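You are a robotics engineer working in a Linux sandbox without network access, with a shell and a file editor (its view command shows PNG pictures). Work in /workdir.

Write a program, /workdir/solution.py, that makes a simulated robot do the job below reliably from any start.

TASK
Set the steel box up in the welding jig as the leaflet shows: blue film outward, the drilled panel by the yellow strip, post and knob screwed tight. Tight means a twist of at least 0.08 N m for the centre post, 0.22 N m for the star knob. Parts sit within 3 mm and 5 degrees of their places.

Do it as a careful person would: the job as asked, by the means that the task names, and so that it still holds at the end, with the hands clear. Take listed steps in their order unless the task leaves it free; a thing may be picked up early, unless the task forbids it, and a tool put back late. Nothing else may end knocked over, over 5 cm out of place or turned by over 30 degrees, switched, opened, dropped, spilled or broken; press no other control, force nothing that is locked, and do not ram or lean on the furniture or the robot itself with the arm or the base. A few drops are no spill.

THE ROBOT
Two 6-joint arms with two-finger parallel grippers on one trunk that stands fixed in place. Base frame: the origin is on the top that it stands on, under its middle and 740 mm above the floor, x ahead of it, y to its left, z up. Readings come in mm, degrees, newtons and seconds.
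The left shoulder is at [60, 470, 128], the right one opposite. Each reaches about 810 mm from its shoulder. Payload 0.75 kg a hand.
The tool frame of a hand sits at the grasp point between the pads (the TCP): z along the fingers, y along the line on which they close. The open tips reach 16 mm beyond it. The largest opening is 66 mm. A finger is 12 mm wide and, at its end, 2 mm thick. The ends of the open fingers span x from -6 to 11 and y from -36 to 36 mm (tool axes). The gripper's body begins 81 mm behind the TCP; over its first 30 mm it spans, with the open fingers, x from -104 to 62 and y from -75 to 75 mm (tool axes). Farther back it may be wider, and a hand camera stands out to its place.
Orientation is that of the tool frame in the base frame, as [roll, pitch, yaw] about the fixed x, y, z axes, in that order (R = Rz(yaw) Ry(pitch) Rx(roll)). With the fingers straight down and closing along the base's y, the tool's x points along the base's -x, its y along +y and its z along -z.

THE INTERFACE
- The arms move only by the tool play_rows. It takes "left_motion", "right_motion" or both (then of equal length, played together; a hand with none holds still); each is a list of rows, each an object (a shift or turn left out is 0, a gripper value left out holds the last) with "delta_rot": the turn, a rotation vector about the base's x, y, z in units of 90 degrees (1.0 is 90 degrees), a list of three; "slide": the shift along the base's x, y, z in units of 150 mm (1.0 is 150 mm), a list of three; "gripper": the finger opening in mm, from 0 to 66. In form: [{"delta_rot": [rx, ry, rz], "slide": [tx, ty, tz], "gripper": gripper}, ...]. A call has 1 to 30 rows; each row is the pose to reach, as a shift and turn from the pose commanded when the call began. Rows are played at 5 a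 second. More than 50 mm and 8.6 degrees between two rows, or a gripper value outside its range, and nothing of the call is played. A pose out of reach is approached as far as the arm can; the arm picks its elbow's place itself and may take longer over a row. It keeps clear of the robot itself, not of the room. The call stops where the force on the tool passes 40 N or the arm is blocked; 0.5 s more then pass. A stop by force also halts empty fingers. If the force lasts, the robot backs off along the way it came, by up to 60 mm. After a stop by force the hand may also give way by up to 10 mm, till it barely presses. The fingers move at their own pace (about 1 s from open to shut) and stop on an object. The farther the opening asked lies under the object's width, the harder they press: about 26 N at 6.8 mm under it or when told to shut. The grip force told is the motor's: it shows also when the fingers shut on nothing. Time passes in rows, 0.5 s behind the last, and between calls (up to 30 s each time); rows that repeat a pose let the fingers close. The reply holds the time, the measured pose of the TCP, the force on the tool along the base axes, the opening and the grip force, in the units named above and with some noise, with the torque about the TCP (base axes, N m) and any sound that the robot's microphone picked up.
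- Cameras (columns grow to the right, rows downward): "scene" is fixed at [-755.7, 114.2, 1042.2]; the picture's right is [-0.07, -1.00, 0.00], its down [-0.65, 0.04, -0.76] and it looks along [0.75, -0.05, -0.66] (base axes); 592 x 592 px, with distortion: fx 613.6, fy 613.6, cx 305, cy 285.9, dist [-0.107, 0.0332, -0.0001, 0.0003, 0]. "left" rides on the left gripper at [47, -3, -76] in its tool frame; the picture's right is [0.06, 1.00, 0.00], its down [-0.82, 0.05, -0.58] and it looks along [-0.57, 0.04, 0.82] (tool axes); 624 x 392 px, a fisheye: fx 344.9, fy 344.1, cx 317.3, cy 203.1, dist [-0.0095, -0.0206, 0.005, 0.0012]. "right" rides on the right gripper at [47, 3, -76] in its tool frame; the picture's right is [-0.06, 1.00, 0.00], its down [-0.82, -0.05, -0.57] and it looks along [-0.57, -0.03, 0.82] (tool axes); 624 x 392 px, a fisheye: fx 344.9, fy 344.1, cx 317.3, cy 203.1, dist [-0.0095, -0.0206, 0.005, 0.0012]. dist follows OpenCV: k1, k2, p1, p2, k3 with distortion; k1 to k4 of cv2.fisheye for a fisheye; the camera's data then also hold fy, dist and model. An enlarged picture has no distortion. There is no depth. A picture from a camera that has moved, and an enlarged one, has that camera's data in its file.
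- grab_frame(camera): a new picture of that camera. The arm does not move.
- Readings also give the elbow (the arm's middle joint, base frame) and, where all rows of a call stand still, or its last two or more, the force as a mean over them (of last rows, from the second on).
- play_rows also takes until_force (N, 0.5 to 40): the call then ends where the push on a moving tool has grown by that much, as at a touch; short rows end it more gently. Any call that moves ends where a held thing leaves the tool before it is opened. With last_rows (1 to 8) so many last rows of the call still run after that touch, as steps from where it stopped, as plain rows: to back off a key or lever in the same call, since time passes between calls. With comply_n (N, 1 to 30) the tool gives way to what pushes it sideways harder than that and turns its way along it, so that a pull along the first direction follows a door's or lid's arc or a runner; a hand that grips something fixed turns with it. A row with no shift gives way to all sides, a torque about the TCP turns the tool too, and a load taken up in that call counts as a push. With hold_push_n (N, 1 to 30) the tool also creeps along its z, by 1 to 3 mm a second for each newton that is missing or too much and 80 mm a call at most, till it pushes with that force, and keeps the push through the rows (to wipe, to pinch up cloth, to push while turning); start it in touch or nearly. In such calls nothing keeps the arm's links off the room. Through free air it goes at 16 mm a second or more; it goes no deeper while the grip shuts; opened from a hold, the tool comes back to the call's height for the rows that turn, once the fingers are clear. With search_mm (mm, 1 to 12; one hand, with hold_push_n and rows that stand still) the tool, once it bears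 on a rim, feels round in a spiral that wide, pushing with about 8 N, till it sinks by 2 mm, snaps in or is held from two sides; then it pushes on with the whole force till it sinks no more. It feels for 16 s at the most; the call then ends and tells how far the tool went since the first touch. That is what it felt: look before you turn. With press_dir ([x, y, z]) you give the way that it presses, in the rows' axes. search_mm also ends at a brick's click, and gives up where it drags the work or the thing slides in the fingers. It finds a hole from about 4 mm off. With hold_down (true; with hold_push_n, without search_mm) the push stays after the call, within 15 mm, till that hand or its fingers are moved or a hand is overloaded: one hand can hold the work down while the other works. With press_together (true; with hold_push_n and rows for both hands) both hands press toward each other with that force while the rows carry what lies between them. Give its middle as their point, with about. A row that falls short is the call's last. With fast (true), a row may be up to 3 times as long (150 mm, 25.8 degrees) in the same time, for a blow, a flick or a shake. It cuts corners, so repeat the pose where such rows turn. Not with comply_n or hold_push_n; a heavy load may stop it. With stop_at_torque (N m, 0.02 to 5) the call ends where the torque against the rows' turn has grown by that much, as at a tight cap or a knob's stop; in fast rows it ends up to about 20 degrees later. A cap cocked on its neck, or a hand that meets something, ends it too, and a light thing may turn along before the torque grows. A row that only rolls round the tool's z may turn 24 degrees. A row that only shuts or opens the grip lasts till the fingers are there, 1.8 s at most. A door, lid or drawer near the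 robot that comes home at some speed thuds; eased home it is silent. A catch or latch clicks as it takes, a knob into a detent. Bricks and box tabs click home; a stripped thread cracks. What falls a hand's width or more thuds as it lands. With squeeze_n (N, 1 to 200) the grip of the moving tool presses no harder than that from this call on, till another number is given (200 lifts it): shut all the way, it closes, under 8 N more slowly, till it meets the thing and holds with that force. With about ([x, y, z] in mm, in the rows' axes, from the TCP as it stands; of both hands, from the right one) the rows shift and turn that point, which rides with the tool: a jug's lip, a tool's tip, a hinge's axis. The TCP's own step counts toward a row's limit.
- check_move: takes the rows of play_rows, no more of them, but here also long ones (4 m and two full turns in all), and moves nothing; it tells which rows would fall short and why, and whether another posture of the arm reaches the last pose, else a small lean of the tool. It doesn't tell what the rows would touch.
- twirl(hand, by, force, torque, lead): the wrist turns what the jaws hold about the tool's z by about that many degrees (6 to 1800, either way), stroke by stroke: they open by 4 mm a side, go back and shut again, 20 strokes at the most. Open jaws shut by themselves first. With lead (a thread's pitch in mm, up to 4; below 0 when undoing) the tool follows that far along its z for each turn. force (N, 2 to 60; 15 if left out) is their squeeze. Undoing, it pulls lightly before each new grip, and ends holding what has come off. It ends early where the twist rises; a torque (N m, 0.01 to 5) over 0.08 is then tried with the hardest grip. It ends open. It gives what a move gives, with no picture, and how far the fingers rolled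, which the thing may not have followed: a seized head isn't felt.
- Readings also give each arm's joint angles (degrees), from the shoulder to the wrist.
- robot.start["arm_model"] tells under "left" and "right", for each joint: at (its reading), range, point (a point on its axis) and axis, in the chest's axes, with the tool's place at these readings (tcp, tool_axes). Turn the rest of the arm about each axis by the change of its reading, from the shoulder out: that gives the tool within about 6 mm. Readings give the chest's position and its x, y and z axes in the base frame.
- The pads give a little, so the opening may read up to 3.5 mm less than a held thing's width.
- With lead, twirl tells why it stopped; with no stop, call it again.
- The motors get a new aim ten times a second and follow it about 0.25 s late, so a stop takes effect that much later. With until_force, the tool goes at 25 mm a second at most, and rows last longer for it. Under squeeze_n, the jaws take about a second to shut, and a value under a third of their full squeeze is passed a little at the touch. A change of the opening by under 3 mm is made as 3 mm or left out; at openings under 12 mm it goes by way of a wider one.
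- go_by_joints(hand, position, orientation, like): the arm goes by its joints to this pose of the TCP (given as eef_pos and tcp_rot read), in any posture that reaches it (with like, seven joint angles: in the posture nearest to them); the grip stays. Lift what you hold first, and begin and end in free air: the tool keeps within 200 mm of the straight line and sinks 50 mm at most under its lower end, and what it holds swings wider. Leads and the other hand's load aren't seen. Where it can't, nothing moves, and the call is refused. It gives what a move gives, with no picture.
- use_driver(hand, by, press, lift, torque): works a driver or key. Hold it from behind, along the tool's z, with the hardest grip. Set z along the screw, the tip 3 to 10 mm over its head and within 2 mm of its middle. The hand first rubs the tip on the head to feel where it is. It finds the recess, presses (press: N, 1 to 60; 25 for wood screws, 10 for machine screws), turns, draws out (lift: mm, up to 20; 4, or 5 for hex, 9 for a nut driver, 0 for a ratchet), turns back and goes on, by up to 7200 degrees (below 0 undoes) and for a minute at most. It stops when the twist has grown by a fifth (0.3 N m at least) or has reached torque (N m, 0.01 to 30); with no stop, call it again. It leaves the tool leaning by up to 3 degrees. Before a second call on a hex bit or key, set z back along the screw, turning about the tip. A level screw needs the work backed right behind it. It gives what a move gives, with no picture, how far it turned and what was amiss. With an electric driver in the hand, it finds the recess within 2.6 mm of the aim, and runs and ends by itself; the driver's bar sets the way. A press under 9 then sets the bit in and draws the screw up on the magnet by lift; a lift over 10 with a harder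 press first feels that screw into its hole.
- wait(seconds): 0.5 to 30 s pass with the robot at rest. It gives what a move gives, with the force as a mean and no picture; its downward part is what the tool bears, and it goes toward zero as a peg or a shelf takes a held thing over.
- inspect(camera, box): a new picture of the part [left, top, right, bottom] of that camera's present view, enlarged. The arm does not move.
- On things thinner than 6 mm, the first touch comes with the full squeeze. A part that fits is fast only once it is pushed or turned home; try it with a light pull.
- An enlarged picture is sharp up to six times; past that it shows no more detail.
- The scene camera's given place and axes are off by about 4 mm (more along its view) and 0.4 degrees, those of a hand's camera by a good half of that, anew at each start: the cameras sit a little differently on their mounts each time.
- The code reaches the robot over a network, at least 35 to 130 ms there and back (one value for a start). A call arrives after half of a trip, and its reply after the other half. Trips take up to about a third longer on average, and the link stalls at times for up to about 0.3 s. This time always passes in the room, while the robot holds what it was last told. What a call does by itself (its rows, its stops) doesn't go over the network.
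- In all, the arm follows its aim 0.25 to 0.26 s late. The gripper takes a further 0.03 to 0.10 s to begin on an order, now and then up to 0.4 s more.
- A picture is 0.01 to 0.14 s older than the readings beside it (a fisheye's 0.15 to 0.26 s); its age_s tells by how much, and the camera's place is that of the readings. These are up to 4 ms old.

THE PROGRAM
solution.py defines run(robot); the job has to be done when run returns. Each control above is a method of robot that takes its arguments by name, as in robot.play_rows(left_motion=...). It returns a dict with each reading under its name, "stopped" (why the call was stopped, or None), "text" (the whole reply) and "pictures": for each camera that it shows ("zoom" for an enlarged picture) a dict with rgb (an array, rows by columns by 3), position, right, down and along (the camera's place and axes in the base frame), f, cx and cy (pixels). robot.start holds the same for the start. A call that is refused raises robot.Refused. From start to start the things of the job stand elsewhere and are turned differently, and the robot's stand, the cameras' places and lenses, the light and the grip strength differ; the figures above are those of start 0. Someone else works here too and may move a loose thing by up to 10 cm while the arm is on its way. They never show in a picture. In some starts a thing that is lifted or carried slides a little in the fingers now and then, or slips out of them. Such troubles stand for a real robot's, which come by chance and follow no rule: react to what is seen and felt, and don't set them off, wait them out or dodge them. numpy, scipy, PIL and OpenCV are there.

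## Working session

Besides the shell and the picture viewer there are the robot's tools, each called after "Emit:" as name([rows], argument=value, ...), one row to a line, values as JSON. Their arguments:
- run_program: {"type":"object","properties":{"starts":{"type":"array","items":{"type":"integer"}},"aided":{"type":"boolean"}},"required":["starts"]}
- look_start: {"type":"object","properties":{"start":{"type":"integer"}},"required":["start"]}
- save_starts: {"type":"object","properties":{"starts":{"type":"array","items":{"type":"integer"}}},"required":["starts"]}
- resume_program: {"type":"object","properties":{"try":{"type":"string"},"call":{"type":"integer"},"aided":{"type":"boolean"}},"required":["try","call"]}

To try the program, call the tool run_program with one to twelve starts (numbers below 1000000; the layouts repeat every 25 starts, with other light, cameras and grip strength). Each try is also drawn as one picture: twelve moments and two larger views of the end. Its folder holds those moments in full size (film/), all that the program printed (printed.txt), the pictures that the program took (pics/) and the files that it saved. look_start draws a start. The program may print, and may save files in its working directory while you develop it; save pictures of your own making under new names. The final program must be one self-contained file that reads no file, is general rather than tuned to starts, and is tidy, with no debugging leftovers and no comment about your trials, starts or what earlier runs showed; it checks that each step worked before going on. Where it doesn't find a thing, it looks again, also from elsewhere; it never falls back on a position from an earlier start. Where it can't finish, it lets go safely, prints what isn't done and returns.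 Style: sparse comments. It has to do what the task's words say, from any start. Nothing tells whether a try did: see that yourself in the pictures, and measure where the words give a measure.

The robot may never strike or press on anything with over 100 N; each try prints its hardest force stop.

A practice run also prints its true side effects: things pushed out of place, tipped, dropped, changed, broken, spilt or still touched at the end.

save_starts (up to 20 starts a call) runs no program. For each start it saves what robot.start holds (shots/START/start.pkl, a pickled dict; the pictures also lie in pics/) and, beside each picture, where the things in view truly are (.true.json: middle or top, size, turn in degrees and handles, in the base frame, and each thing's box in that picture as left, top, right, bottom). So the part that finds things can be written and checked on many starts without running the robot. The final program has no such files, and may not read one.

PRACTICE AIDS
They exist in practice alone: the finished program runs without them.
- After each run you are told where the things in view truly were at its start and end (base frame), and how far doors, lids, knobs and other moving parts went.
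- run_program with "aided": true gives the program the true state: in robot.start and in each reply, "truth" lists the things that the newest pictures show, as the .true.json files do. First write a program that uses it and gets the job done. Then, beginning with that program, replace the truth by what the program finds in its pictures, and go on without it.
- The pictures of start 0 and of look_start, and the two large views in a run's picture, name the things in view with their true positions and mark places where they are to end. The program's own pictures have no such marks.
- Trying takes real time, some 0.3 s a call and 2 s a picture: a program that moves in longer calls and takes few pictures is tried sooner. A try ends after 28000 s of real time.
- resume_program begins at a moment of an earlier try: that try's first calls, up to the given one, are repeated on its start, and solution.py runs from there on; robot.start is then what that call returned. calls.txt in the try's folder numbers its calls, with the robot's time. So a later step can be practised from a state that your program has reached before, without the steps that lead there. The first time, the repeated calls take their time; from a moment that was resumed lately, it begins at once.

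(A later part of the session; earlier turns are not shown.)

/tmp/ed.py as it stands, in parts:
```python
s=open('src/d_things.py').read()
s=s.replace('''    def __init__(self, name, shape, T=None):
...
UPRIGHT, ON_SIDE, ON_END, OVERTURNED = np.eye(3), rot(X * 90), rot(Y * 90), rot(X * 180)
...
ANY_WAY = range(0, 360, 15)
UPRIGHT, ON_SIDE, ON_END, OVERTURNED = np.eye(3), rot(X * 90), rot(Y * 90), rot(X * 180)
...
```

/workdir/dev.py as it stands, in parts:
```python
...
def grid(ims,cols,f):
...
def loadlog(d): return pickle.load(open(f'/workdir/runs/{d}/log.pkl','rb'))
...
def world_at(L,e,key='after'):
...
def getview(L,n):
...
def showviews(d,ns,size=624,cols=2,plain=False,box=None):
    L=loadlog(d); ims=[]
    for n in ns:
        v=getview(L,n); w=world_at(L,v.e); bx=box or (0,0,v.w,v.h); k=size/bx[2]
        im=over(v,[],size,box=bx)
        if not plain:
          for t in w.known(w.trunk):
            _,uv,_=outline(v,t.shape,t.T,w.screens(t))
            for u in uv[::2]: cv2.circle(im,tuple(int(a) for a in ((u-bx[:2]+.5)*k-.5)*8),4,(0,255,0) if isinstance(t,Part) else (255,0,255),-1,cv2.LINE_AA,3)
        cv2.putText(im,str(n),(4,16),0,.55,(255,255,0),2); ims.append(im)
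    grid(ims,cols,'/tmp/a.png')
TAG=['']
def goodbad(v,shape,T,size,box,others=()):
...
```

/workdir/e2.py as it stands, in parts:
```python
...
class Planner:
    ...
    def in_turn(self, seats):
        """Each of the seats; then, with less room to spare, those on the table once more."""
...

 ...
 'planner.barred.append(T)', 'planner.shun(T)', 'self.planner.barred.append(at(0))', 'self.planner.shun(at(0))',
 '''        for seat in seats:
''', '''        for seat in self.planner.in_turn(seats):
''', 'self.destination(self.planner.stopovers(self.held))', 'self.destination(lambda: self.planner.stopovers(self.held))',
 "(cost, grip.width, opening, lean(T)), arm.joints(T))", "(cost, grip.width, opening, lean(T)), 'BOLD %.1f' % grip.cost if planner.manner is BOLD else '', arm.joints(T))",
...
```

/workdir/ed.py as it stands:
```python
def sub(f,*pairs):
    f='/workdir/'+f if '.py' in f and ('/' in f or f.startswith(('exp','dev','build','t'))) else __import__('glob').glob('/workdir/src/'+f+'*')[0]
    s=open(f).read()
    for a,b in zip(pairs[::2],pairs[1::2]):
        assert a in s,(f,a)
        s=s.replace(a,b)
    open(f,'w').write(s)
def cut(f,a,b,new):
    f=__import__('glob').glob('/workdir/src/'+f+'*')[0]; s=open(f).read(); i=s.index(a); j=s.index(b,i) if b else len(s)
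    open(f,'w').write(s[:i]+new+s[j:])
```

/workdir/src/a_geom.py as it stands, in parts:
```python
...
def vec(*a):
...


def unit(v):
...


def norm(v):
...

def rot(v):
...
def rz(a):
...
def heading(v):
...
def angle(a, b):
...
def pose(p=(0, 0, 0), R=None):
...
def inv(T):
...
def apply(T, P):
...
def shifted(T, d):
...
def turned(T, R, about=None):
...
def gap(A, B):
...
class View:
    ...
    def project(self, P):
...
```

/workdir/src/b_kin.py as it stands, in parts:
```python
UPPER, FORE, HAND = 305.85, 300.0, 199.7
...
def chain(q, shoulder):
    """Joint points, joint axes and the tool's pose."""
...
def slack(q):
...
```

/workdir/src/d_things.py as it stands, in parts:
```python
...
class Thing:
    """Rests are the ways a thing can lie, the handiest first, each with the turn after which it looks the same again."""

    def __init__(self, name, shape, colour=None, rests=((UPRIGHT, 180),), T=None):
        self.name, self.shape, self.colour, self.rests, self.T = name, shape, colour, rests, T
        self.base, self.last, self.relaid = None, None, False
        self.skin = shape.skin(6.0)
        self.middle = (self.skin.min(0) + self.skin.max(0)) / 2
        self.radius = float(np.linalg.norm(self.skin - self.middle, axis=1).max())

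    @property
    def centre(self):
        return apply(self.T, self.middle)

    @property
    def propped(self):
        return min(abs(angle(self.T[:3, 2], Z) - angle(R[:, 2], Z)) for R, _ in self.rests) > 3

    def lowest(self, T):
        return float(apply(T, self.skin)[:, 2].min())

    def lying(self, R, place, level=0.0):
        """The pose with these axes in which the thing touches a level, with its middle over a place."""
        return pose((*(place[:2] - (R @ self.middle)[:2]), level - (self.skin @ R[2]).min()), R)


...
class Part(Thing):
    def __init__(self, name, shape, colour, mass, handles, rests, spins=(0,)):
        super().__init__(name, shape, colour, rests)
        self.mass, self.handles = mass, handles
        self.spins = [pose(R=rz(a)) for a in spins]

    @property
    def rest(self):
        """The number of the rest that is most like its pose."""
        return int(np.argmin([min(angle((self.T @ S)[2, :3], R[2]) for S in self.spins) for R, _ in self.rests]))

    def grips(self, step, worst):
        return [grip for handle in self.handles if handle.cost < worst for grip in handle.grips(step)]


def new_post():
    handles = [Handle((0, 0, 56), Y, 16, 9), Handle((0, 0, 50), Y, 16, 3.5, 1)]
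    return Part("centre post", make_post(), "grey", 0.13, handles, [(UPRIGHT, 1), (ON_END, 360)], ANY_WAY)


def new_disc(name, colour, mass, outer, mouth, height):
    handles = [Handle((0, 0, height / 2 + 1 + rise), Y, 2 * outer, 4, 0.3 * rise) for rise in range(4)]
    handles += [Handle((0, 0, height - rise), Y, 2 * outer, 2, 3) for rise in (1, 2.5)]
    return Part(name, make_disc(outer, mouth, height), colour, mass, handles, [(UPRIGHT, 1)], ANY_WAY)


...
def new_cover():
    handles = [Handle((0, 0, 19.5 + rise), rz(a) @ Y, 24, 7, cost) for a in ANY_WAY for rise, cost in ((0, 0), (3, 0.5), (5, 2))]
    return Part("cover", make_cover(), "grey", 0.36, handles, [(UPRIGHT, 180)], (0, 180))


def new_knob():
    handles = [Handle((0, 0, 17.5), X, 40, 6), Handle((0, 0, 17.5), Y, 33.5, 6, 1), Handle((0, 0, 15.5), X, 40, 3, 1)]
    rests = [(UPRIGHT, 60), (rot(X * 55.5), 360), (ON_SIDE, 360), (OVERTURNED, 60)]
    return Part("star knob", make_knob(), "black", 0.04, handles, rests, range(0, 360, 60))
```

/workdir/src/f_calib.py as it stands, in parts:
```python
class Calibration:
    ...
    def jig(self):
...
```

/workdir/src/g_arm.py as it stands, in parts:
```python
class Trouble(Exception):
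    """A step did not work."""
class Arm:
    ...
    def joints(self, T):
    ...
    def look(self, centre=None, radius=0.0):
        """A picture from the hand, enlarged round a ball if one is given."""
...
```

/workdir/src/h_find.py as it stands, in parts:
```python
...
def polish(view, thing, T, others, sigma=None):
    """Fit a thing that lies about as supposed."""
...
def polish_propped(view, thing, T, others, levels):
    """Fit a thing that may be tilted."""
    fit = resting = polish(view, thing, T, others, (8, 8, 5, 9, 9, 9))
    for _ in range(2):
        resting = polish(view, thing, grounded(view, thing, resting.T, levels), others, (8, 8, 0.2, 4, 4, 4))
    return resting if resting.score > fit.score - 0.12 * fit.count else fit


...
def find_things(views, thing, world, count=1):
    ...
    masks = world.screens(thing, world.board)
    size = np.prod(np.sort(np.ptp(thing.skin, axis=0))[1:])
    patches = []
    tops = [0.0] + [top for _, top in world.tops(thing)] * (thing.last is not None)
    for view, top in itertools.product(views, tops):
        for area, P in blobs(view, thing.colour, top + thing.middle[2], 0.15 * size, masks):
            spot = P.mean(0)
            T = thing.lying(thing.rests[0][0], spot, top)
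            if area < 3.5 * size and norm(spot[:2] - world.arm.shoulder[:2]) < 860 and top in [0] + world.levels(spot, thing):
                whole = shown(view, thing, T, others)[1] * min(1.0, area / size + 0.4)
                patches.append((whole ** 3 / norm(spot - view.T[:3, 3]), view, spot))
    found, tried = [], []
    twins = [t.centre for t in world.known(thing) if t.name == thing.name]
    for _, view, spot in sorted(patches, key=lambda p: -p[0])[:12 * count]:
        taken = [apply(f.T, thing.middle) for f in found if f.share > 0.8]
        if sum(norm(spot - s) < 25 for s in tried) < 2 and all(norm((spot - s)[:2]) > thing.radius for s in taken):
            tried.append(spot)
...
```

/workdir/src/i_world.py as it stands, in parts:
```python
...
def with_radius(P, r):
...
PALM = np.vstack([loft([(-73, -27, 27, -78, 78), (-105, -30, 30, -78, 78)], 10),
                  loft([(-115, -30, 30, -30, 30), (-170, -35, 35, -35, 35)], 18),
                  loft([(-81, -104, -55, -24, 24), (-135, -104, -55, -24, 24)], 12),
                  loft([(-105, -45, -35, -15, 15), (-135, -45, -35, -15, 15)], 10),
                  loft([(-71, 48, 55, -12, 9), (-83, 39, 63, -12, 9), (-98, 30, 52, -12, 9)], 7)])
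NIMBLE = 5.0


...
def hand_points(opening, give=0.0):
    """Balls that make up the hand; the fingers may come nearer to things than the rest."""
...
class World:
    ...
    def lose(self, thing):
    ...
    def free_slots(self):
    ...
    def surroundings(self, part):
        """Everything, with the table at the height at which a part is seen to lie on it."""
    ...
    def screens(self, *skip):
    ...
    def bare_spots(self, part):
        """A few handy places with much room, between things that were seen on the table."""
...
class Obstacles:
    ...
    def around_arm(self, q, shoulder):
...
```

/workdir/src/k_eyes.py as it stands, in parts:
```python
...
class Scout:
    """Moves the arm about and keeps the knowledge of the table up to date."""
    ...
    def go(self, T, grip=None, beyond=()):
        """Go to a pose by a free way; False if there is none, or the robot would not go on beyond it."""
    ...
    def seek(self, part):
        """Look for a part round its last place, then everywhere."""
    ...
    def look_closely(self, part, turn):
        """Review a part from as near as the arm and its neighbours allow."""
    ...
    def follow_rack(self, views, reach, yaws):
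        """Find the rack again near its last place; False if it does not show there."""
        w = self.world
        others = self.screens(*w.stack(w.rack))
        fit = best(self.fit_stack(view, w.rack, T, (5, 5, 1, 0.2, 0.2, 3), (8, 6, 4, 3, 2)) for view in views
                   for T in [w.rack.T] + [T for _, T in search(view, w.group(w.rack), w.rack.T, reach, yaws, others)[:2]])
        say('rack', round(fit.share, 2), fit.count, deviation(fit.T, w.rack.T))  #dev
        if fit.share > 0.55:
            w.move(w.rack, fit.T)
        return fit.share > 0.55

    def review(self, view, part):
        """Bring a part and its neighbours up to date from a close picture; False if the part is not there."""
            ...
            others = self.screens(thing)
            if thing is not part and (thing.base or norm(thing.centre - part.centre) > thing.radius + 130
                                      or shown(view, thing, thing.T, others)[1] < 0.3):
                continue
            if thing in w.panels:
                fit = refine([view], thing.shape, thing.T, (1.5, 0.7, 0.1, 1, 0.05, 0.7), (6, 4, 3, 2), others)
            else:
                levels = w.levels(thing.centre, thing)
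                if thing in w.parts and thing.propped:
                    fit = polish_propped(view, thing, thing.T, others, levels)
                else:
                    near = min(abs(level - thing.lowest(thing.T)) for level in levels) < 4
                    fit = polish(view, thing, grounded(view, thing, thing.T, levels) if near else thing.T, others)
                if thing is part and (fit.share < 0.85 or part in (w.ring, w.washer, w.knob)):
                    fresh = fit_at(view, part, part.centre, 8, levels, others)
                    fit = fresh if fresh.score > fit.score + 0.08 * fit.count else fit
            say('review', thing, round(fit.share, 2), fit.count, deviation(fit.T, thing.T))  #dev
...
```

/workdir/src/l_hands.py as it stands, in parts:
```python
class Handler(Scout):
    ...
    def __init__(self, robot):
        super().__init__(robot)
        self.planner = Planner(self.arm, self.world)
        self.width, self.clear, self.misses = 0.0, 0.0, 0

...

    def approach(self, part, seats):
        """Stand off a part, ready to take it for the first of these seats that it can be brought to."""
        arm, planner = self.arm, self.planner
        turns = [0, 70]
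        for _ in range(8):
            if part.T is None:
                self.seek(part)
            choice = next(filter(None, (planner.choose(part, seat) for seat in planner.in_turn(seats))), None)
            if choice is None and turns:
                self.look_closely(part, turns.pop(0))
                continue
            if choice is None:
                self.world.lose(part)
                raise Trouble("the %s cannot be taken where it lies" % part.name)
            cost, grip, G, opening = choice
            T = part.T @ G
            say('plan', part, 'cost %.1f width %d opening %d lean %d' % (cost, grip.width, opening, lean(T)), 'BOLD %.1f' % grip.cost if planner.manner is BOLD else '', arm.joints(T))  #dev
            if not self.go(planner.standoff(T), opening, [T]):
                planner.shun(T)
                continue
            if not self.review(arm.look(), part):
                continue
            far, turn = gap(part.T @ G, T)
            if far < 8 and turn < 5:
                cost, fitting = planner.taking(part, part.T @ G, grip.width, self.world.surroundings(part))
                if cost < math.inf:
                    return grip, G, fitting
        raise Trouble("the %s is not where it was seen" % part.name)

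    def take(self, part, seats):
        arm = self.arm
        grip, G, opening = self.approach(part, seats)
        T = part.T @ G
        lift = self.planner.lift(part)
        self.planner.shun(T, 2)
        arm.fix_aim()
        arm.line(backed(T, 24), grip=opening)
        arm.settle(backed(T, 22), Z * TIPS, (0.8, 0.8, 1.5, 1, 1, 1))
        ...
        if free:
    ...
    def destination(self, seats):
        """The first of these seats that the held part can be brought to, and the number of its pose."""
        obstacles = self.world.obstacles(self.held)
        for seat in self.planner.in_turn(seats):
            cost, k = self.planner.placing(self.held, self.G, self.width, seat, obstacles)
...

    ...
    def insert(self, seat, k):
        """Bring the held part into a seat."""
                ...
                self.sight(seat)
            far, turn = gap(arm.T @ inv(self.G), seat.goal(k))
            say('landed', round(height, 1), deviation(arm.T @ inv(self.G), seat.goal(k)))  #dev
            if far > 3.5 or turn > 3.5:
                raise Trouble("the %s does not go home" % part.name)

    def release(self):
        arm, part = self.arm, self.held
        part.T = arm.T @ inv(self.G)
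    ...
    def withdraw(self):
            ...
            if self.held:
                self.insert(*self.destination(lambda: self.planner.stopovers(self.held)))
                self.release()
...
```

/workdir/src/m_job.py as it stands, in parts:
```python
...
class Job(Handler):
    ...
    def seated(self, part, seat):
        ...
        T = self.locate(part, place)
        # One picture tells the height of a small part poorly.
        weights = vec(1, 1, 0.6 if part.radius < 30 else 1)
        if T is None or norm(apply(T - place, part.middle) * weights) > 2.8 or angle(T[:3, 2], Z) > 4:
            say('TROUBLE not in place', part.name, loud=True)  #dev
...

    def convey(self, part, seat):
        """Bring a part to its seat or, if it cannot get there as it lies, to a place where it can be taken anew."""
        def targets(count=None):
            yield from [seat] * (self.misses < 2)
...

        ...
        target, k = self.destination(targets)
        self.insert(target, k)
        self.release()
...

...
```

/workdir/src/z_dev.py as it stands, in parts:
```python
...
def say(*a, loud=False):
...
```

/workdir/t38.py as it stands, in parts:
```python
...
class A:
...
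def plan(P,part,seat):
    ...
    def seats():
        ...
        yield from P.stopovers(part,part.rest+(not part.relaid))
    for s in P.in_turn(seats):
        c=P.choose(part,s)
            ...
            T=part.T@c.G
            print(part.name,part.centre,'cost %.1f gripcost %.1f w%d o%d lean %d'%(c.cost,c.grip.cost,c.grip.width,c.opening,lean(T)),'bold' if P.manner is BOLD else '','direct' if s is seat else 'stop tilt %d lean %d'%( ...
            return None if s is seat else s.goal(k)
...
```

```bash
cd /workdir && cat > src/j_plan.py <<'E'


def lean(T):
    return angle(T[:3, 2], -Z)


def backed(T, distance):
    return T @ pose(-Z * distance)


def leans(poses, grips):
    """The tool's lean for each grip on a part in each of these poses."""
    return np.degrees(np.arccos(np.clip(-np.array([g.G[:3, 2] for g in grips]) @ np.array(poses)[:, 2, :3].T, -1, 1)))


Manner = collections.namedtuple("Manner", "steepest give step spin worst spares")
Plan = collections.namedtuple("Plan", "cost seat grip G opening")
CAREFUL = Manner(steepest=61, give=0.0, step=7.5, spin=15, worst=2, spares=((16, 0), (9, 0.7)))
BOLD = Manner(steepest=71, give=3.5, step=2.5, spin=5, worst=9, spares=((16, 0), (9, 0.7), (34, 0.7)))


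class Seat:
    """Where a part is to go: poses on a base, and the heights over them at which it has to enter something."""

    def __init__(self, base, poses, gates=(), hover=None, bulge=0.0, steepest=53, manner=CAREFUL):
        self.base, self.poses, self.gates, self.bulge, self.manner = base, poses, gates, bulge, manner
        self.hover = hover or max(gates, default=0) + 22
        self.steepest = steepest if base else manner.steepest
        self.trim = np.zeros(3)

    def goal(self, k):
        return self.poses[k] if self.base is None else self.base.T @ self.poses[k]

    def over(self, k, rise, aside=(0, 0)):
        return shifted(self.goal(k) @ pose((*aside, 0)), Z * rise + self.trim)


class Planner:
    """Weighs holds and places by the arm's reach and the room round the hand."""

    STANDOFF = 50.0

    def __init__(self, arm, world):
        self.arm, self.world = arm, world
        self.shunned = []

    def shun(self, T, penalty=math.inf):
        self.shunned.append((T, penalty))

    def hopeful(self, poses, steepest):
        """A quick test of many tool poses for their lean, the arm's length and the table."""
        wrists = poses[..., :3, 3] - HAND * poses[..., :3, 2] - self.arm.shoulder
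        lowest = (poses[..., 2, :3] @ CORNERS.T).min(-1) + poses[..., 2, 3]
        return ((poses[..., 2, 2] < -math.cos(math.radians(steepest))) & (lowest > -2)
                & (np.linalg.norm(wrists, axis=-1) < UPPER + FORE + 20))

    def strain(self, poses, obstacles, opening, load, give):
        """How awkward it is to go through these poses; infinite where it cannot be done."""
        balls, reach, room, postures = hand_points(opening, give), 30.0, 25.0, []
        for T in poses:
            room = min(room, obstacles.around(T, balls, limit=25))
            if room < 6.2:
                return math.inf
            postures.append(self.arm.model.joints(T, load))
            reach = min(reach, slack(postures[-1]))
            if reach < 0.3:
                return math.inf
        if np.ptp(postures, axis=0).max() > 40 or obstacles.around_arm(postures[0], self.arm.shoulder) < 10:
            return math.inf
        penalty = sum(penalty for T, penalty in self.shunned if (gap(poses[0], T) < vec(12, 5)).all())
        return penalty + 5 / (1.5 + reach) + 3 / (room - 5) + (lean(poses[0]) / 40) ** 2 + 0.5 * (40 / postures[0][2]) ** 2

    def standoff(self, T):
        return shifted(backed(T, self.STANDOFF), Z * lean(T) / 4)

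    def lift(self, part):
        """How far a part has to go straight up to be free of the others."""
        post = self.world.post
        aside = norm((part.centre - self.world.jig.centre)[:2])
        if part in self.world.panels and aside < 110:
            return 85.0
        return max(25.0, apply(post.T, Z * 125)[2] - part.T[2, 3]) if post.base and aside < 8 else 25.0

    def taking(self, part, T, width, obstacles, manner):
        """The cost of taking a part with the tool at T, and the opening to come with."""
        if slack(self.arm.model.joints(shifted(T, Z * 25), part.mass)) > 0:
            way = [T, backed(T, 12), backed(T, 25), self.standoff(T)]
            for spare, extra in manner.spares:
                opening = min(66.0, width + spare)
                cost = self.strain(way, obstacles, opening, 0.0, manner.give)
                if cost < math.inf:
                    return cost + extra, opening
        return math.inf, 66.0

    def placing(self, part, G, width, seat, obstacles):
        """The cost of the best of a seat's poses for a part held in this way, and that pose's number."""
        poses = np.array([seat.goal(k) @ G for k in range(len(seat.poses))])
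        opening, options = min(66.0, width + 8), [(math.inf, 0)]
        for k in np.flatnonzero(self.hopeful(poses, seat.steepest + 2)):
            T = poses[k]
            if (lean(T) / 40) ** 2 + 0.6 < min(options)[0]:
                if seat.base is None:
                    # Where the fingers reach the table first, the part is let go that little above it.
                    T = shifted(T, Z * np.clip(1.5 - apply(T, hand_points(opening)[:, :3])[:, 2].min(), 0, 4))
                way = [T, backed(T, 20), self.standoff(T), shifted(T, Z * 15), shifted(T, Z * seat.hover)]
                options.append((self.strain(way, obstacles, opening, part.mass, seat.manner.give), k))
        return min(options)

    def takes_well(self, part, T, grips):
        """Whether a part that lay at T could be taken by one of these grips."""
        here, part.T = part.T, T
        around = self.world.surroundings(part)
        part.T = here
        poses = T @ part.spins() @ np.array([g.G for g in grips])[:, None]
        return any(self.taking(part, poses[i, j], grips[i].width, around, CAREFUL)[0] < 6
                   for i, j in sorted(np.argwhere(self.hopeful(poses, 56)), key=lambda ij: poses[tuple(ij)][2, 2]))

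    def stopovers(self, part, count=None):
        """Seats where a part can be taken anew, in the first so many of its rests; then with less room to spare."""
        w = self.world
        if part in w.panels:
            yield Seat(w.rack, [slot @ pose(R=rz(a)) for slot in w.free_slots() for a in (0, 180)], (18,), hover=95)
            return
        spots, obstacles, grips = w.bare_spots(part), w.obstacles(part), part.grips(CAREFUL)

        def serving(R, steepest):
            T = part.lying(R, Z)
            return [g for g in grips if lean(T @ g.G) < steepest and min(apply(T @ g.G, PALM)[:, 2]) > 9]

        for manner, (R, _) in itertools.product((CAREFUL, BOLD), part.rests[:count]):
            onward = serving(ON_SIDE if R[2, 2] < -0.2 else UPRIGHT, 31 if R is UPRIGHT else 56)
            poses = [part.lying(rz(a) @ R, spot) for spot in spots for a in ANY_WAY]
            poses = [P for P in poses if obstacles.around(P, with_radius(part.skin, 0), table=False) > 12]
            if manner is CAREFUL or R is UPRIGHT:
                poses = [P for P in poses if self.takes_well(part, P, onward)]
            spins = part.spins()[:1] if R is UPRIGHT else part.spins()[::3]
            yield Seat(None, [P @ S for P in poses for S in spins], manner=manner)

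    def choose(self, part, seat):
        """The best plan to take a part for a seat, with G the tool's pose on the part as it lies; or None."""
        around, without = self.world.surroundings(part), self.world.obstacles(part)
        grips, spins = part.grips(seat.manner), part.spins(seat.manner.spin)
        if not seat.poses:
            return None
        holds = spins @ np.array([g.G for g in grips])[:, None]
        first = np.where(self.hopeful(part.T @ holds, seat.manner.steepest), leans(part.T @ spins, grips), math.inf)
        last = leans([seat.goal(k) for k in range(len(seat.poses))], grips).min(1)
        ends = [g.cost for g in grips] + np.where(last > seat.steepest, math.inf, (last / 40) ** 2)
        bounds = ends + (first.min(1) / 40) ** 2 + 1.2
        plan = Plan(math.inf, seat, None, None, None)
        for i in np.argsort(bounds):
            if bounds[i] >= plan.cost:
                break
            grip = grips[i]
            cost, opening, j = min((*self.taking(part, part.T @ holds[i, j], grip.width, around, seat.manner), j)
                                   for j in np.flatnonzero(first[i] < math.inf))
            if cost + ends[i] + 0.6 < plan.cost:
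                cost += grip.cost + self.placing(part, grip.G, grip.width, seat, without)[0]
                plan = min(plan, Plan(cost, seat, grip, holds[i, j], opening), key=lambda p: p.cost)
        return plan if plan.grip else None
E
python3 - <<'E'
from ed import *
sub('i_world','NIMBLE = 5.0\n','CORNERS = PALM[ConvexHull(PALM).vertices]\nNIMBLE = 5.0\n')
sub('d_things','''    def __init__(self, name, shape, colour, mass, handles, rests, spins=(0,)):
        super().__init__(name, shape, colour, rests)
        self.mass, self.handles = mass, handles
        self.spins = [pose(R=rz(a)) for a in spins]
''','''    def __init__(self, name, shape, colour, mass, handles, rests, period=360):
        super().__init__(name, shape, colour, rests)
        self.mass, self.handles, self.period = mass, handles, period

    def spins(self, step=15):
        """The turns about its axis that leave it the same."""
        return np.array([pose(R=rz(a)) for a in range(0, 360, max(step, self.period))])
''','for S in self.spins)','for S in self.spins())','''    def grips(self, step, worst):
        return [grip for handle in self.handles if handle.cost < worst for grip in handle.grips(step)]''','''    def grips(self, manner):
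        return [grip for handle in self.handles if handle.cost < manner.worst for grip in handle.grips(manner.step)]''',
'(ON_END, 360)], ANY_WAY)','(ON_END, 360)], 1)','[(UPRIGHT, 1)], ANY_WAY)','[(UPRIGHT, 1)], 1)','[(UPRIGHT, 180)], (0, 180))','[(UPRIGHT, 180)], 180)','rests, range(0, 360, 60))','rests, 60)',
'Y, 2 * outer, 2, 3) for rise in (1, 2.5)]','Y, 2 * outer, 3, 3) for rise in (1, 2.5)]')
cut('l_hands','    def approach(','    def take(','''    def approach(self, part, seats):
        """Stand off a part, with a plan to take it for the first of these seats that it can be brought to."""
        arm, planner = self.arm, self.planner
        turns = [0, 70]
        for k in range(8):
            if part.T is None:
                self.seek(part)
            plan = next(filter(None, (planner.choose(part, seat) for seat in seats())), None)
            if plan is None and turns:
                self.look_closely(part, turns.pop(0))
                continue
            if plan is None:
                self.world.lose(part)
                raise Trouble("the %s cannot be taken where it lies" % part.name)
            T = part.T @ plan.G
            say('plan', part, 'cost %.1f width %d opening %d lean %d' % (plan.cost, plan.grip.width, plan.opening, lean(T)), 'BOLD %.1f' % plan.grip.cost if plan.seat.manner is BOLD else '', arm.joints(T))  #dev
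            if not self.go(planner.standoff(T), plan.opening, [T]):
                planner.shun(T)
            elif self.review(arm.look(), part) and (gap(part.T @ plan.G, T) < vec(8 + k, 5 + 2 * k)).all():
                around = self.world.surroundings(part)
                cost, opening = planner.taking(part, part.T @ plan.G, plan.grip.width, around, plan.seat.manner)
                if cost < math.inf:
                    return plan._replace(opening=opening)
        raise Trouble("the %s is not where it was seen" % part.name)

''')
sub('l_hands','''        grip, G, opening = self.approach(part, seats)
''','''        _, self.bound_for, grip, G, opening = self.approach(part, seats)
''','self.width, self.clear, self.misses = 0.0, 0.0, 0','self.width, self.clear, self.misses, self.bound_for = 0.0, 0.0, 0, None',
'for seat in self.planner.in_turn(seats):','for seat in seats:',
'self.destination(lambda: self.planner.stopovers(self.held))','self.destination(self.planner.stopovers(self.held))',
'''            far, turn = gap(arm.T @ inv(self.G), seat.goal(k))
''','''            landed = arm.T @ inv(self.G)
            far, turn = gap(landed, seat.goal(k))
''','''            if far > 3.5 or turn > 3.5:
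''','''            if far > 3.5 or turn > 3.5:
                if part is self.world.cover:
                    # It rides on a panel with its higher lip, which has to go farther out.
                    seat.trim = 0.5 * seat.trim - 1.3 * unit(landed[:3, 2] * (1, 1, 0))
''')
cut('m_job','        def targets(count=None):','        self.insert(target, k)','''        stopovers = self.planner.stopovers
        if not self.held:
            self.misses = 0
            self.take(part, lambda: itertools.chain([seat], stopovers(part, part.rest + (not part.relaid))))
        first = [s for s in (seat, self.bound_for) if self.misses < 2]
        target, k = self.destination(itertools.chain(first, stopovers(part)))
''')
sub('m_job','''        # One picture tells the height of a small part poorly.
        weights = vec(1, 1, 0.6 if part.radius < 30 else 1)
''','''        # One picture tells the height of a slender part poorly.
        weights = vec(1, 1, 0.5 if part.period < 180 else 1)
''')
sub('k_eyes','''        if fit.share > 0.55:
            self.G = inv(fit.T) @ tool
        return fit.share > 0.55''','''        shows = fit.share > (0.45 if part is self.world.post else 0.55)
        if shows:
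            self.G = inv(fit.T) @ tool
        return shows''')
sub('h_find','norm(spot[:2] - world.arm.shoulder[:2]) < 860 and top in','spot[0] > -170 and norm(spot[:2] - world.arm.shoulder[:2]) < 880 and top in')
E
head -20 src/a_geom.py; grep -n "\.spins\|\.grips(\|manner\b" src/[a-ik-m]_*.py
```

```text
import collections
import contextlib
import functools
import itertools
import math

import cv2
import numpy as np
from scipy.optimize import linear_sum_assignment
from scipy.spatial.transform import Rotation

X, Y, Z = np.eye(3)


def vec(*a):
    return np.array(a, float)


def unit(v):
    return v / (np.linalg.norm(v, axis=-1, keepdims=True) + 1e-12)
src/d_things.py:63:        return int(np.argmin([min(angle((self.T @ S)[2, :3], R[2]) for S in self.spins()) for R, _ in self.rests]))
src/d_things.py:65:    def grips(self, manner):
src/d_things.py:66:        return [grip for handle in self.handles if handle.cost < manner.worst for grip in handle.grips(manner.step)]
src/l_hands.py:33:            say('plan', part, 'cost %.1f width %d opening %d lean %d' % (plan.cost, plan.grip.width, plan.opening, lean(T)), 'BOLD %.1f' % plan.grip.cost if plan.seat.manner is BOLD else '', arm.joints(T))  #dev
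src/l_hands.py:38:                cost, opening = planner.taking(part, part.T @ plan.G, plan.grip.width, around, plan.seat.manner)
```

```bash
cd /workdir && python3 - <<'E'
from ed import *
sub('a_geom','from scipy.spatial.transform import Rotation','from scipy.spatial import ConvexHull\nfrom scipy.spatial.transform import Rotation')
sub('t38.py','for s in P.in_turn(seats):','for s in seats():','P.manner is BOLD','s.manner is BOLD')
E
grep -n "review star\|review washer\|review purge\|TRUTH star\|TRUTH thrust" runs/029_start5/say.txt | cut -c1-150 | head -50; python3 t38.py
```

```text
87:268 v24 review purge ring(507,362,18.3 t0 y0) 0.90 167 [-1.6 -0.1 -0.2 -0.3 0.7 0.0]
482:1011 v119 review washer(673,489,4.4 t0 y-0) 0.71 77 [0.8 -0.1 0.1 0.0 0.0 0.0]
505:   TRUTH thrust washer [314.0 251.0 118.0] y-106 t0
511:1061 v123 review star knob(673,305,11.8 t0 y50) 0.91 102 [2.6 -0.4 -6.7 5.9 -1.9 -60.6]
515:1068 v124 review star knob(675,305,5.1 t6 y-10) 0.89 108 [4.2 -2.7 -0.2 -8.4 -12.4 0.6]
519:1074 v125 review star knob(676,304,4.4 t11 y-10) 0.80 114 [-3.7 -3.0 3.7 0.1 14.4 60.8]
523:1089 v126 review star knob(674,303,7.6 t10 y50) 0.90 126 [0.2 3.3 0.4 9.3 -0.5 -0.1]
527:1099 v127 review star knob(673,304,7.7 t10 y50) 0.78 136 [2.9 -2.1 -0.3 -4.6 -6.4 0.3]
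530:1109 v128 review star knob(675,304,7.0 t2 y50) 0.92 107 [1.5 0.1 -2.0 -0.3 -5.7 0.8]
534:1116 v129 review star knob(675,305,4.9 t4 y50) 0.88 115 [1.5 -1.6 -0.4 -4.9 -6.3 -60.2]
538:1126 v130 review star knob(676,305,4.5 t10 y-10) 0.79 138 [-2.1 -1.9 2.9 -4.1 10.0 -0.5]
543:1140 v131 review star knob(675,304,7.1 t2 y-11) 0.99 117 [0.3 1.7 -2.3 5.1 -1.5 0.8]
547:1146 v132 review star knob(675,305,4.7 t4 y-10) 0.89 98 [1.5 2.2 0.9 4.2 -4.5 0.6]
550:1162 v133 review star knob(676,306,5.7 t9 y-10) 0.87 148 [-3.1 -3.3 1.7 -8.8 7.0 -1.3]
553:1172 v134 review star knob(674,304,6.8 t2 y-11) 0.85 116 [4.8 0.4 -0.8 -3.9 -10.6 59.7]
557:1183 v135 review star knob(677,304,5.7 t9 y50) 0.77 134 [-1.9 2.7 1.7 7.5 6.9 0.4]
560:1193 v136 review star knob(675,304,7.0 t2 y50) 0.90 111 [0.7 -3.2 -0.6 -5.7 -7.8 -59.4]
564:1200 v137 review star knob(676,303,6.2 t9 y-10) 0.90 112 [-0.5 3.6 -0.6 8.0 0.6 0.6]
568:1215 v138 review star knob(676,305,5.3 t9 y-9) 0.85 140 [-2.5 -2.2 2.0 -6.8 8.3 -1.8]
573:1227 v139 review star knob(675,304,6.9 t2 y-11) 0.88 112 [2.7 -0.4 -1.0 -4.0 -8.5 60.0]
577:1234 v140 review star knob(676,304,5.7 t8 y50) 0.82 90 [3.2 2.0 0.3 5.0 -6.5 0.2]
580:1249 v141 review star knob(676,306,5.9 t10 y51) 0.85 145 [-4.4 1.3 1.8 3.4 11.6 -1.1]
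583:1258 v142 review star knob(675,304,7.0 t2 y49) 0.97 101 [2.0 0.3 -1.8 3.9 -3.6 -59.3]
587:1265 v143 review star knob(675,305,5.1 t4 y-10) 0.88 97 [3.7 -3.1 0.3 -8.9 -10.6 0.5]
591:1271 v144 review star knob(676,304,5.0 t11 y-9) 0.87 112 [-0.8 3.2 -0.5 11.6 3.0 -1.0]
594:1285 v145 review star knob(677,304,4.2 t10 y-10) 0.78 126 [-3.2 -2.3 3.5 -5.8 12.2 59.0]
597:1294 v146 review star knob(674,304,7.1 t4 y49) 0.92 118 [-1.8 0.5 -2.0 3.2 3.4 -0.3]
603:1307 v147 review star knob(674,303,5.2 t7 y49) 0.81 140 [2.4 -0.0 2.2 -0.8 -4.9 0.7]
606:1318 v148 review star knob(675,304,7.2 t2 y49) 0.85 119 [2.3 -3.7 -0.6 -9.2 -6.4 0.3]
610:1325 v149 review star knob(677,304,6.4 t9 y50) 0.90 95 [1.4 4.1 -1.2 11.5 2.5 -60.4]
613:1341 v150 review star knob(676,306,4.8 t8 y-10) 0.85 146 [-1.5 -3.6 2.7 -9.1 3.6 -0.5]
616:1351 v151 review star knob(675,304,7.0 t2 y-11) 0.92 99 [0.4 2.1 -1.4 4.8 -1.5 0.9]
620:1358 v152 review star knob(675,305,5.5 t4 y-10) 0.86 92 [3.4 -3.7 0.5 -14.4 -2.5 60.1]
624:1364 v153 review star knob(676,303,5.5 t11 y50) 0.93 114 [-1.9 3.9 -0.2 11.3 2.8 -1.1]
628:1371 v154 review star knob(674,303,4.8 t4 y49) 0.98 107 [-1.0 1.0 0.6 2.7 2.6 0.0]
636:1397 v155 review star knob(674,303,5.5 t8 y49) 0.81 139 [2.1 0.7 1.3 -1.8 -5.1 0.6]
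639:1407 v156 review star knob(674,305,6.6 t2 y49) 0.92 101 [2.2 -0.6 -1.2 1.2 -5.0 0.7]
643:1413 v157 review star knob(675,305,5.3 t4 y50) 0.86 89 [-2.6 -1.1 0.6 -3.8 7.3 0.3]
647:1420 v158 review star knob(675,304,5.6 t4 y50) 0.93 100 [-1.5 0.3 0.3 2.6 2.5 -0.9]
651:1430 v159 review star knob(674,303,6.0 t7 y49) 0.76 133 [2.2 0.3 1.5 -0.3 -4.6 -0.1]
663:   TRUTH star knob [175.0 29.0 12.0] y29 t0
664:1469 v161 review star knob(184,37,9.4 t1 y-90) 0.78 137 [-1.5 0.8 -3.6 0.9 0.5 120.1]
667:1473 v162 review star knob(185,39,5.8 t2 y30) 0.80 142 [-1.6 -0.0 1.5 -1.9 2.3 -0.1]
683:   TRUTH star knob [315.0 251.0 142.0] y-135 t0
725:   TRUTH star knob [315.0 251.0 135.0] y86 t0
028_start17
washer [774.9  225.37   5.69] cost 11.2 gripcost 0.9 w30 o46 lean 57 bold stop tilt 0 lean 57 [-12.82  78.86  22.82 -45.36  32.02  58.33] palm 9.2 3.5s
washer [329.84 479.42   4.35] cost 2.2 gripcost 0.3 w30 o46 lean 0  direct [  1.63  10.3  124.46   0.76  44.81 138.18] palm 89.3 2.2s
028_start3
cover [  32.86 -165.8    13.16] cost 11.9 gripcost 0.5 w24 o40 lean 65 bold stop tilt 0 lean 65 [-75.41  77.77  28.08 -67.4   77.3  101.66] palm 3.4 13.6s
cover [ 225.38 -106.76   14.95] cost 3.1 gripcost 0.5 w24 o40 lean 15  direct [ -70.99   58.31   44.15   -8.95   64.5  -143.93] palm 81.9 1.6s
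028_start5
slotted block [310.33  43.74   8.84] cost 1.9 gripcost 0.0 w18 o34 lean 8  direct [-55.27  42.81  72.04 -14.39  64.34 -78.64] palm 87.6 0.2s
slotted block [-13.82 142.79  11.93] cost 10.7 gripcost 4.5 w18 o34 lean 54 bold stop tilt 0 lean 55 [ -73.21   16.68  140.3  -107.27   46.65  156.06] palm 23.3 4.2s
slotted block [255.23  31.5   14.  ] cost 2.0 gripcost 0.0 w18 o34 lean 0  direct [ -65.08   43.85   68.32   -4.64   67.05 -106.35] palm 100.5 0.2s
slotted block [202.89 413.78  12.75] cost 1.7 gripcost 0.0 w18 o34 lean 0  direct [-20.44 -10.55 142.33  -5.11  48.48  70.99] palm 99.1 0.1s
slotted block [123.46  99.81  16.23] cost 2.8 gripcost 0.5 w18 o34 lean 19  direct [-69.52  26.36  99.4  -28.07  55.55 -58.73] palm 75.6 0.3s
028_start0
star knob [524.18 200.5   11.44] cost 3.0 gripcost 1.0 w40 o56 lean 0  stop tilt 179 lean 0 [ -30.01   53.97   52.86   -0.54   71.95 -158.54] palm 91.7 9.4s
star knob [467.52 368.39  11.85] cost 5.6 gripcost 1.0 w40 o56 lean 47 bold stop tilt 90 lean 42 [ -32.22   50.08   74.4    38.21   85.19 -133.3 ] palm 26.0 7.5s
star knob [501.67 215.    17.55] cost 1.9 gripcost 0.0 w40 o56 lean 7  stop tilt 55 lean 27 [ -32.3    53.04   53.53    4.69   77.62 -136.13] palm 91.0 2.7s
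star knob [467.52 368.39  14.66] cost 2.6 gripcost 0.0 w40 o56 lean 10  stop tilt 0 lean 45 [ -9.    37.09  82.43  -9.92  65.62 -47.42] palm 88.0 1.6s
star knob [467.52 368.39  11.85] cost 1.1 gripcost 0.0 w40 o56 lean 0  direct [-14.44  32.48  89.34  -0.67  56.8   93.04] palm 98.5 0.1s
028_start1
star knob [529.46 363.9   14.94] cost 2.8 gripcost 0.0 w40 o56 lean 47  stop tilt 0 lean 7 [ -30.45   37.37   97.04   68.35   46.61 -117.96] palm 33.1 1.0s
star knob [380.2  549.83  11.85] cost 1.0 gripcost 0.0 w40 o56 lean 0  direct [  14.52   18.48  110.9     0.35   48.89 -135.73] palm 98.5 0.1s
```

```bash
cd /workdir && python3 - <<'E'
from ed import *
sub('h_find','''    return resting if resting.score > fit.score - 0.12 * fit.count else fit
''','''    fit = resting if resting.score > fit.score - 0.12 * fit.count else fit
    # A slight tilt of a small thing is more often a trick of the picture.
    if thing.radius < 30 and abs(thing.askew(fit.T)) < 13:
        righted = turned(fit.T, rot(unit(np.cross(fit.T[:3, 2], Z)) * thing.askew(fit.T)), apply(fit.T, thing.middle))
        return polish(view, thing, righted, others, (8, 8, 1, 0.2, 0.2, 9))
    return fit
''')
sub('d_things','''    @property
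    def propped(self):
        return min(abs(angle(self.T[:3, 2], Z) - angle(R[:, 2], Z)) for R, _ in self.rests) > 3
''','''    def askew(self, T):
        """By how much its axis leans more than in the nearest rest."""
        return min((angle(T[:3, 2], Z) - angle(R[:, 2], Z) for R, _ in self.rests), key=abs)
''')
sub('k_eyes','if thing in w.parts and thing.propped:','if thing in w.parts and abs(thing.askew(thing.T)) > 3:')
E
grep -n "propped" src/*.py | grep -v polish_propped
cat > t46.py <<'E'
from dev import *
import sys
def rerun(run,ns,name,chain=True):
    L=loadlog(run); T=None
    for n in ns:
        v=getview(L,n); w=world_at(L,v.e,'before'); part=getattr(w,name)
        if T is not None and chain: part.T=T
        s=Scout.__new__(Scout); s.world=w; s.held=None; s.take_stock=lambda v:None
        ok=s.review(v,part); T=part.T
        print(n,ok,None if T is None else (part.centre,round(angle(T[:3,2],Z),1),round(heading(T[:3,0])%60)))
if __name__=='__main__':
    rerun('029_start5',list(range(123,135))+[161,162],'knob')
E
python3 t46.py
```

```text
src/h_find.py:158:                if propped.score > fit.score + 0.15 * fit.count:
src/h_find.py:159:                    fits.append(propped)
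123 True (array([675.07, 304.21,   4.91]), 0.0, 50)
124 True (array([676.31, 307.1 ,   7.94]), 17.5, 49)
125 True (array([675.8 , 306.88,   7.18]), 14.8, 49)
126 True (array([675.07, 303.94,   5.73]), 0.0, 50)
127 True (array([676.23, 304.1 ,   5.8 ]), 0.1, 50)
128 True (array([674.81, 304.1 ,   5.78]), 0.1, 50)
129 True (array([674.19, 305.15,   3.75]), 0.0, 51)
130 True (array([675.68, 304.29,   6.85]), 0.2, 50)
131 True (array([675.22, 304.19,   4.67]), 0.0, 50)
132 True (array([675.23, 304.53,   4.67]), 0.0, 50)
133 True (array([674.52, 304.42,   6.37]), 0.1, 50)
134 True (array([675.26, 304.35,   4.85]), 0.0, 50)
161 False None
162 True (array([183.87,  39.37,   5.75]), 1.6, 31)
```

```bash
cd /workdir && cat > t47.py <<'E'
from dev import *
ims=[]
for a in sys.argv[2:]:
    d,n=a.split(':'); d=d.replace('_','_start'); L=loadlog(d); v=getview(L,int(n)); w=world_at(L,v.e); p=eval('w.'+sys.argv[1])
    if p.T is None: p.T=getattr(world_at(L,v.e,'before'),sys.argv[1]).T
    c=v.project(p.centre); r=int(p.radius*v.f[0]/norm(p.centre-v.T[:3,3])*1.3); box=(int(max(c[0]-r,0)),int(max(c[1]-r,0)),2*r,2*r)
    ims+=[over(v,[],310,box=box),goodbad(v,p.shape,p.T,310,box,w.screens(p))]
grid(ims,4,'/tmp/a.png')
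E
python3 t47.py knob 029_5:123 029_5:124 029_5:125 029_5:131 029_5:161 029_5:162
```

```text
(no output)
```

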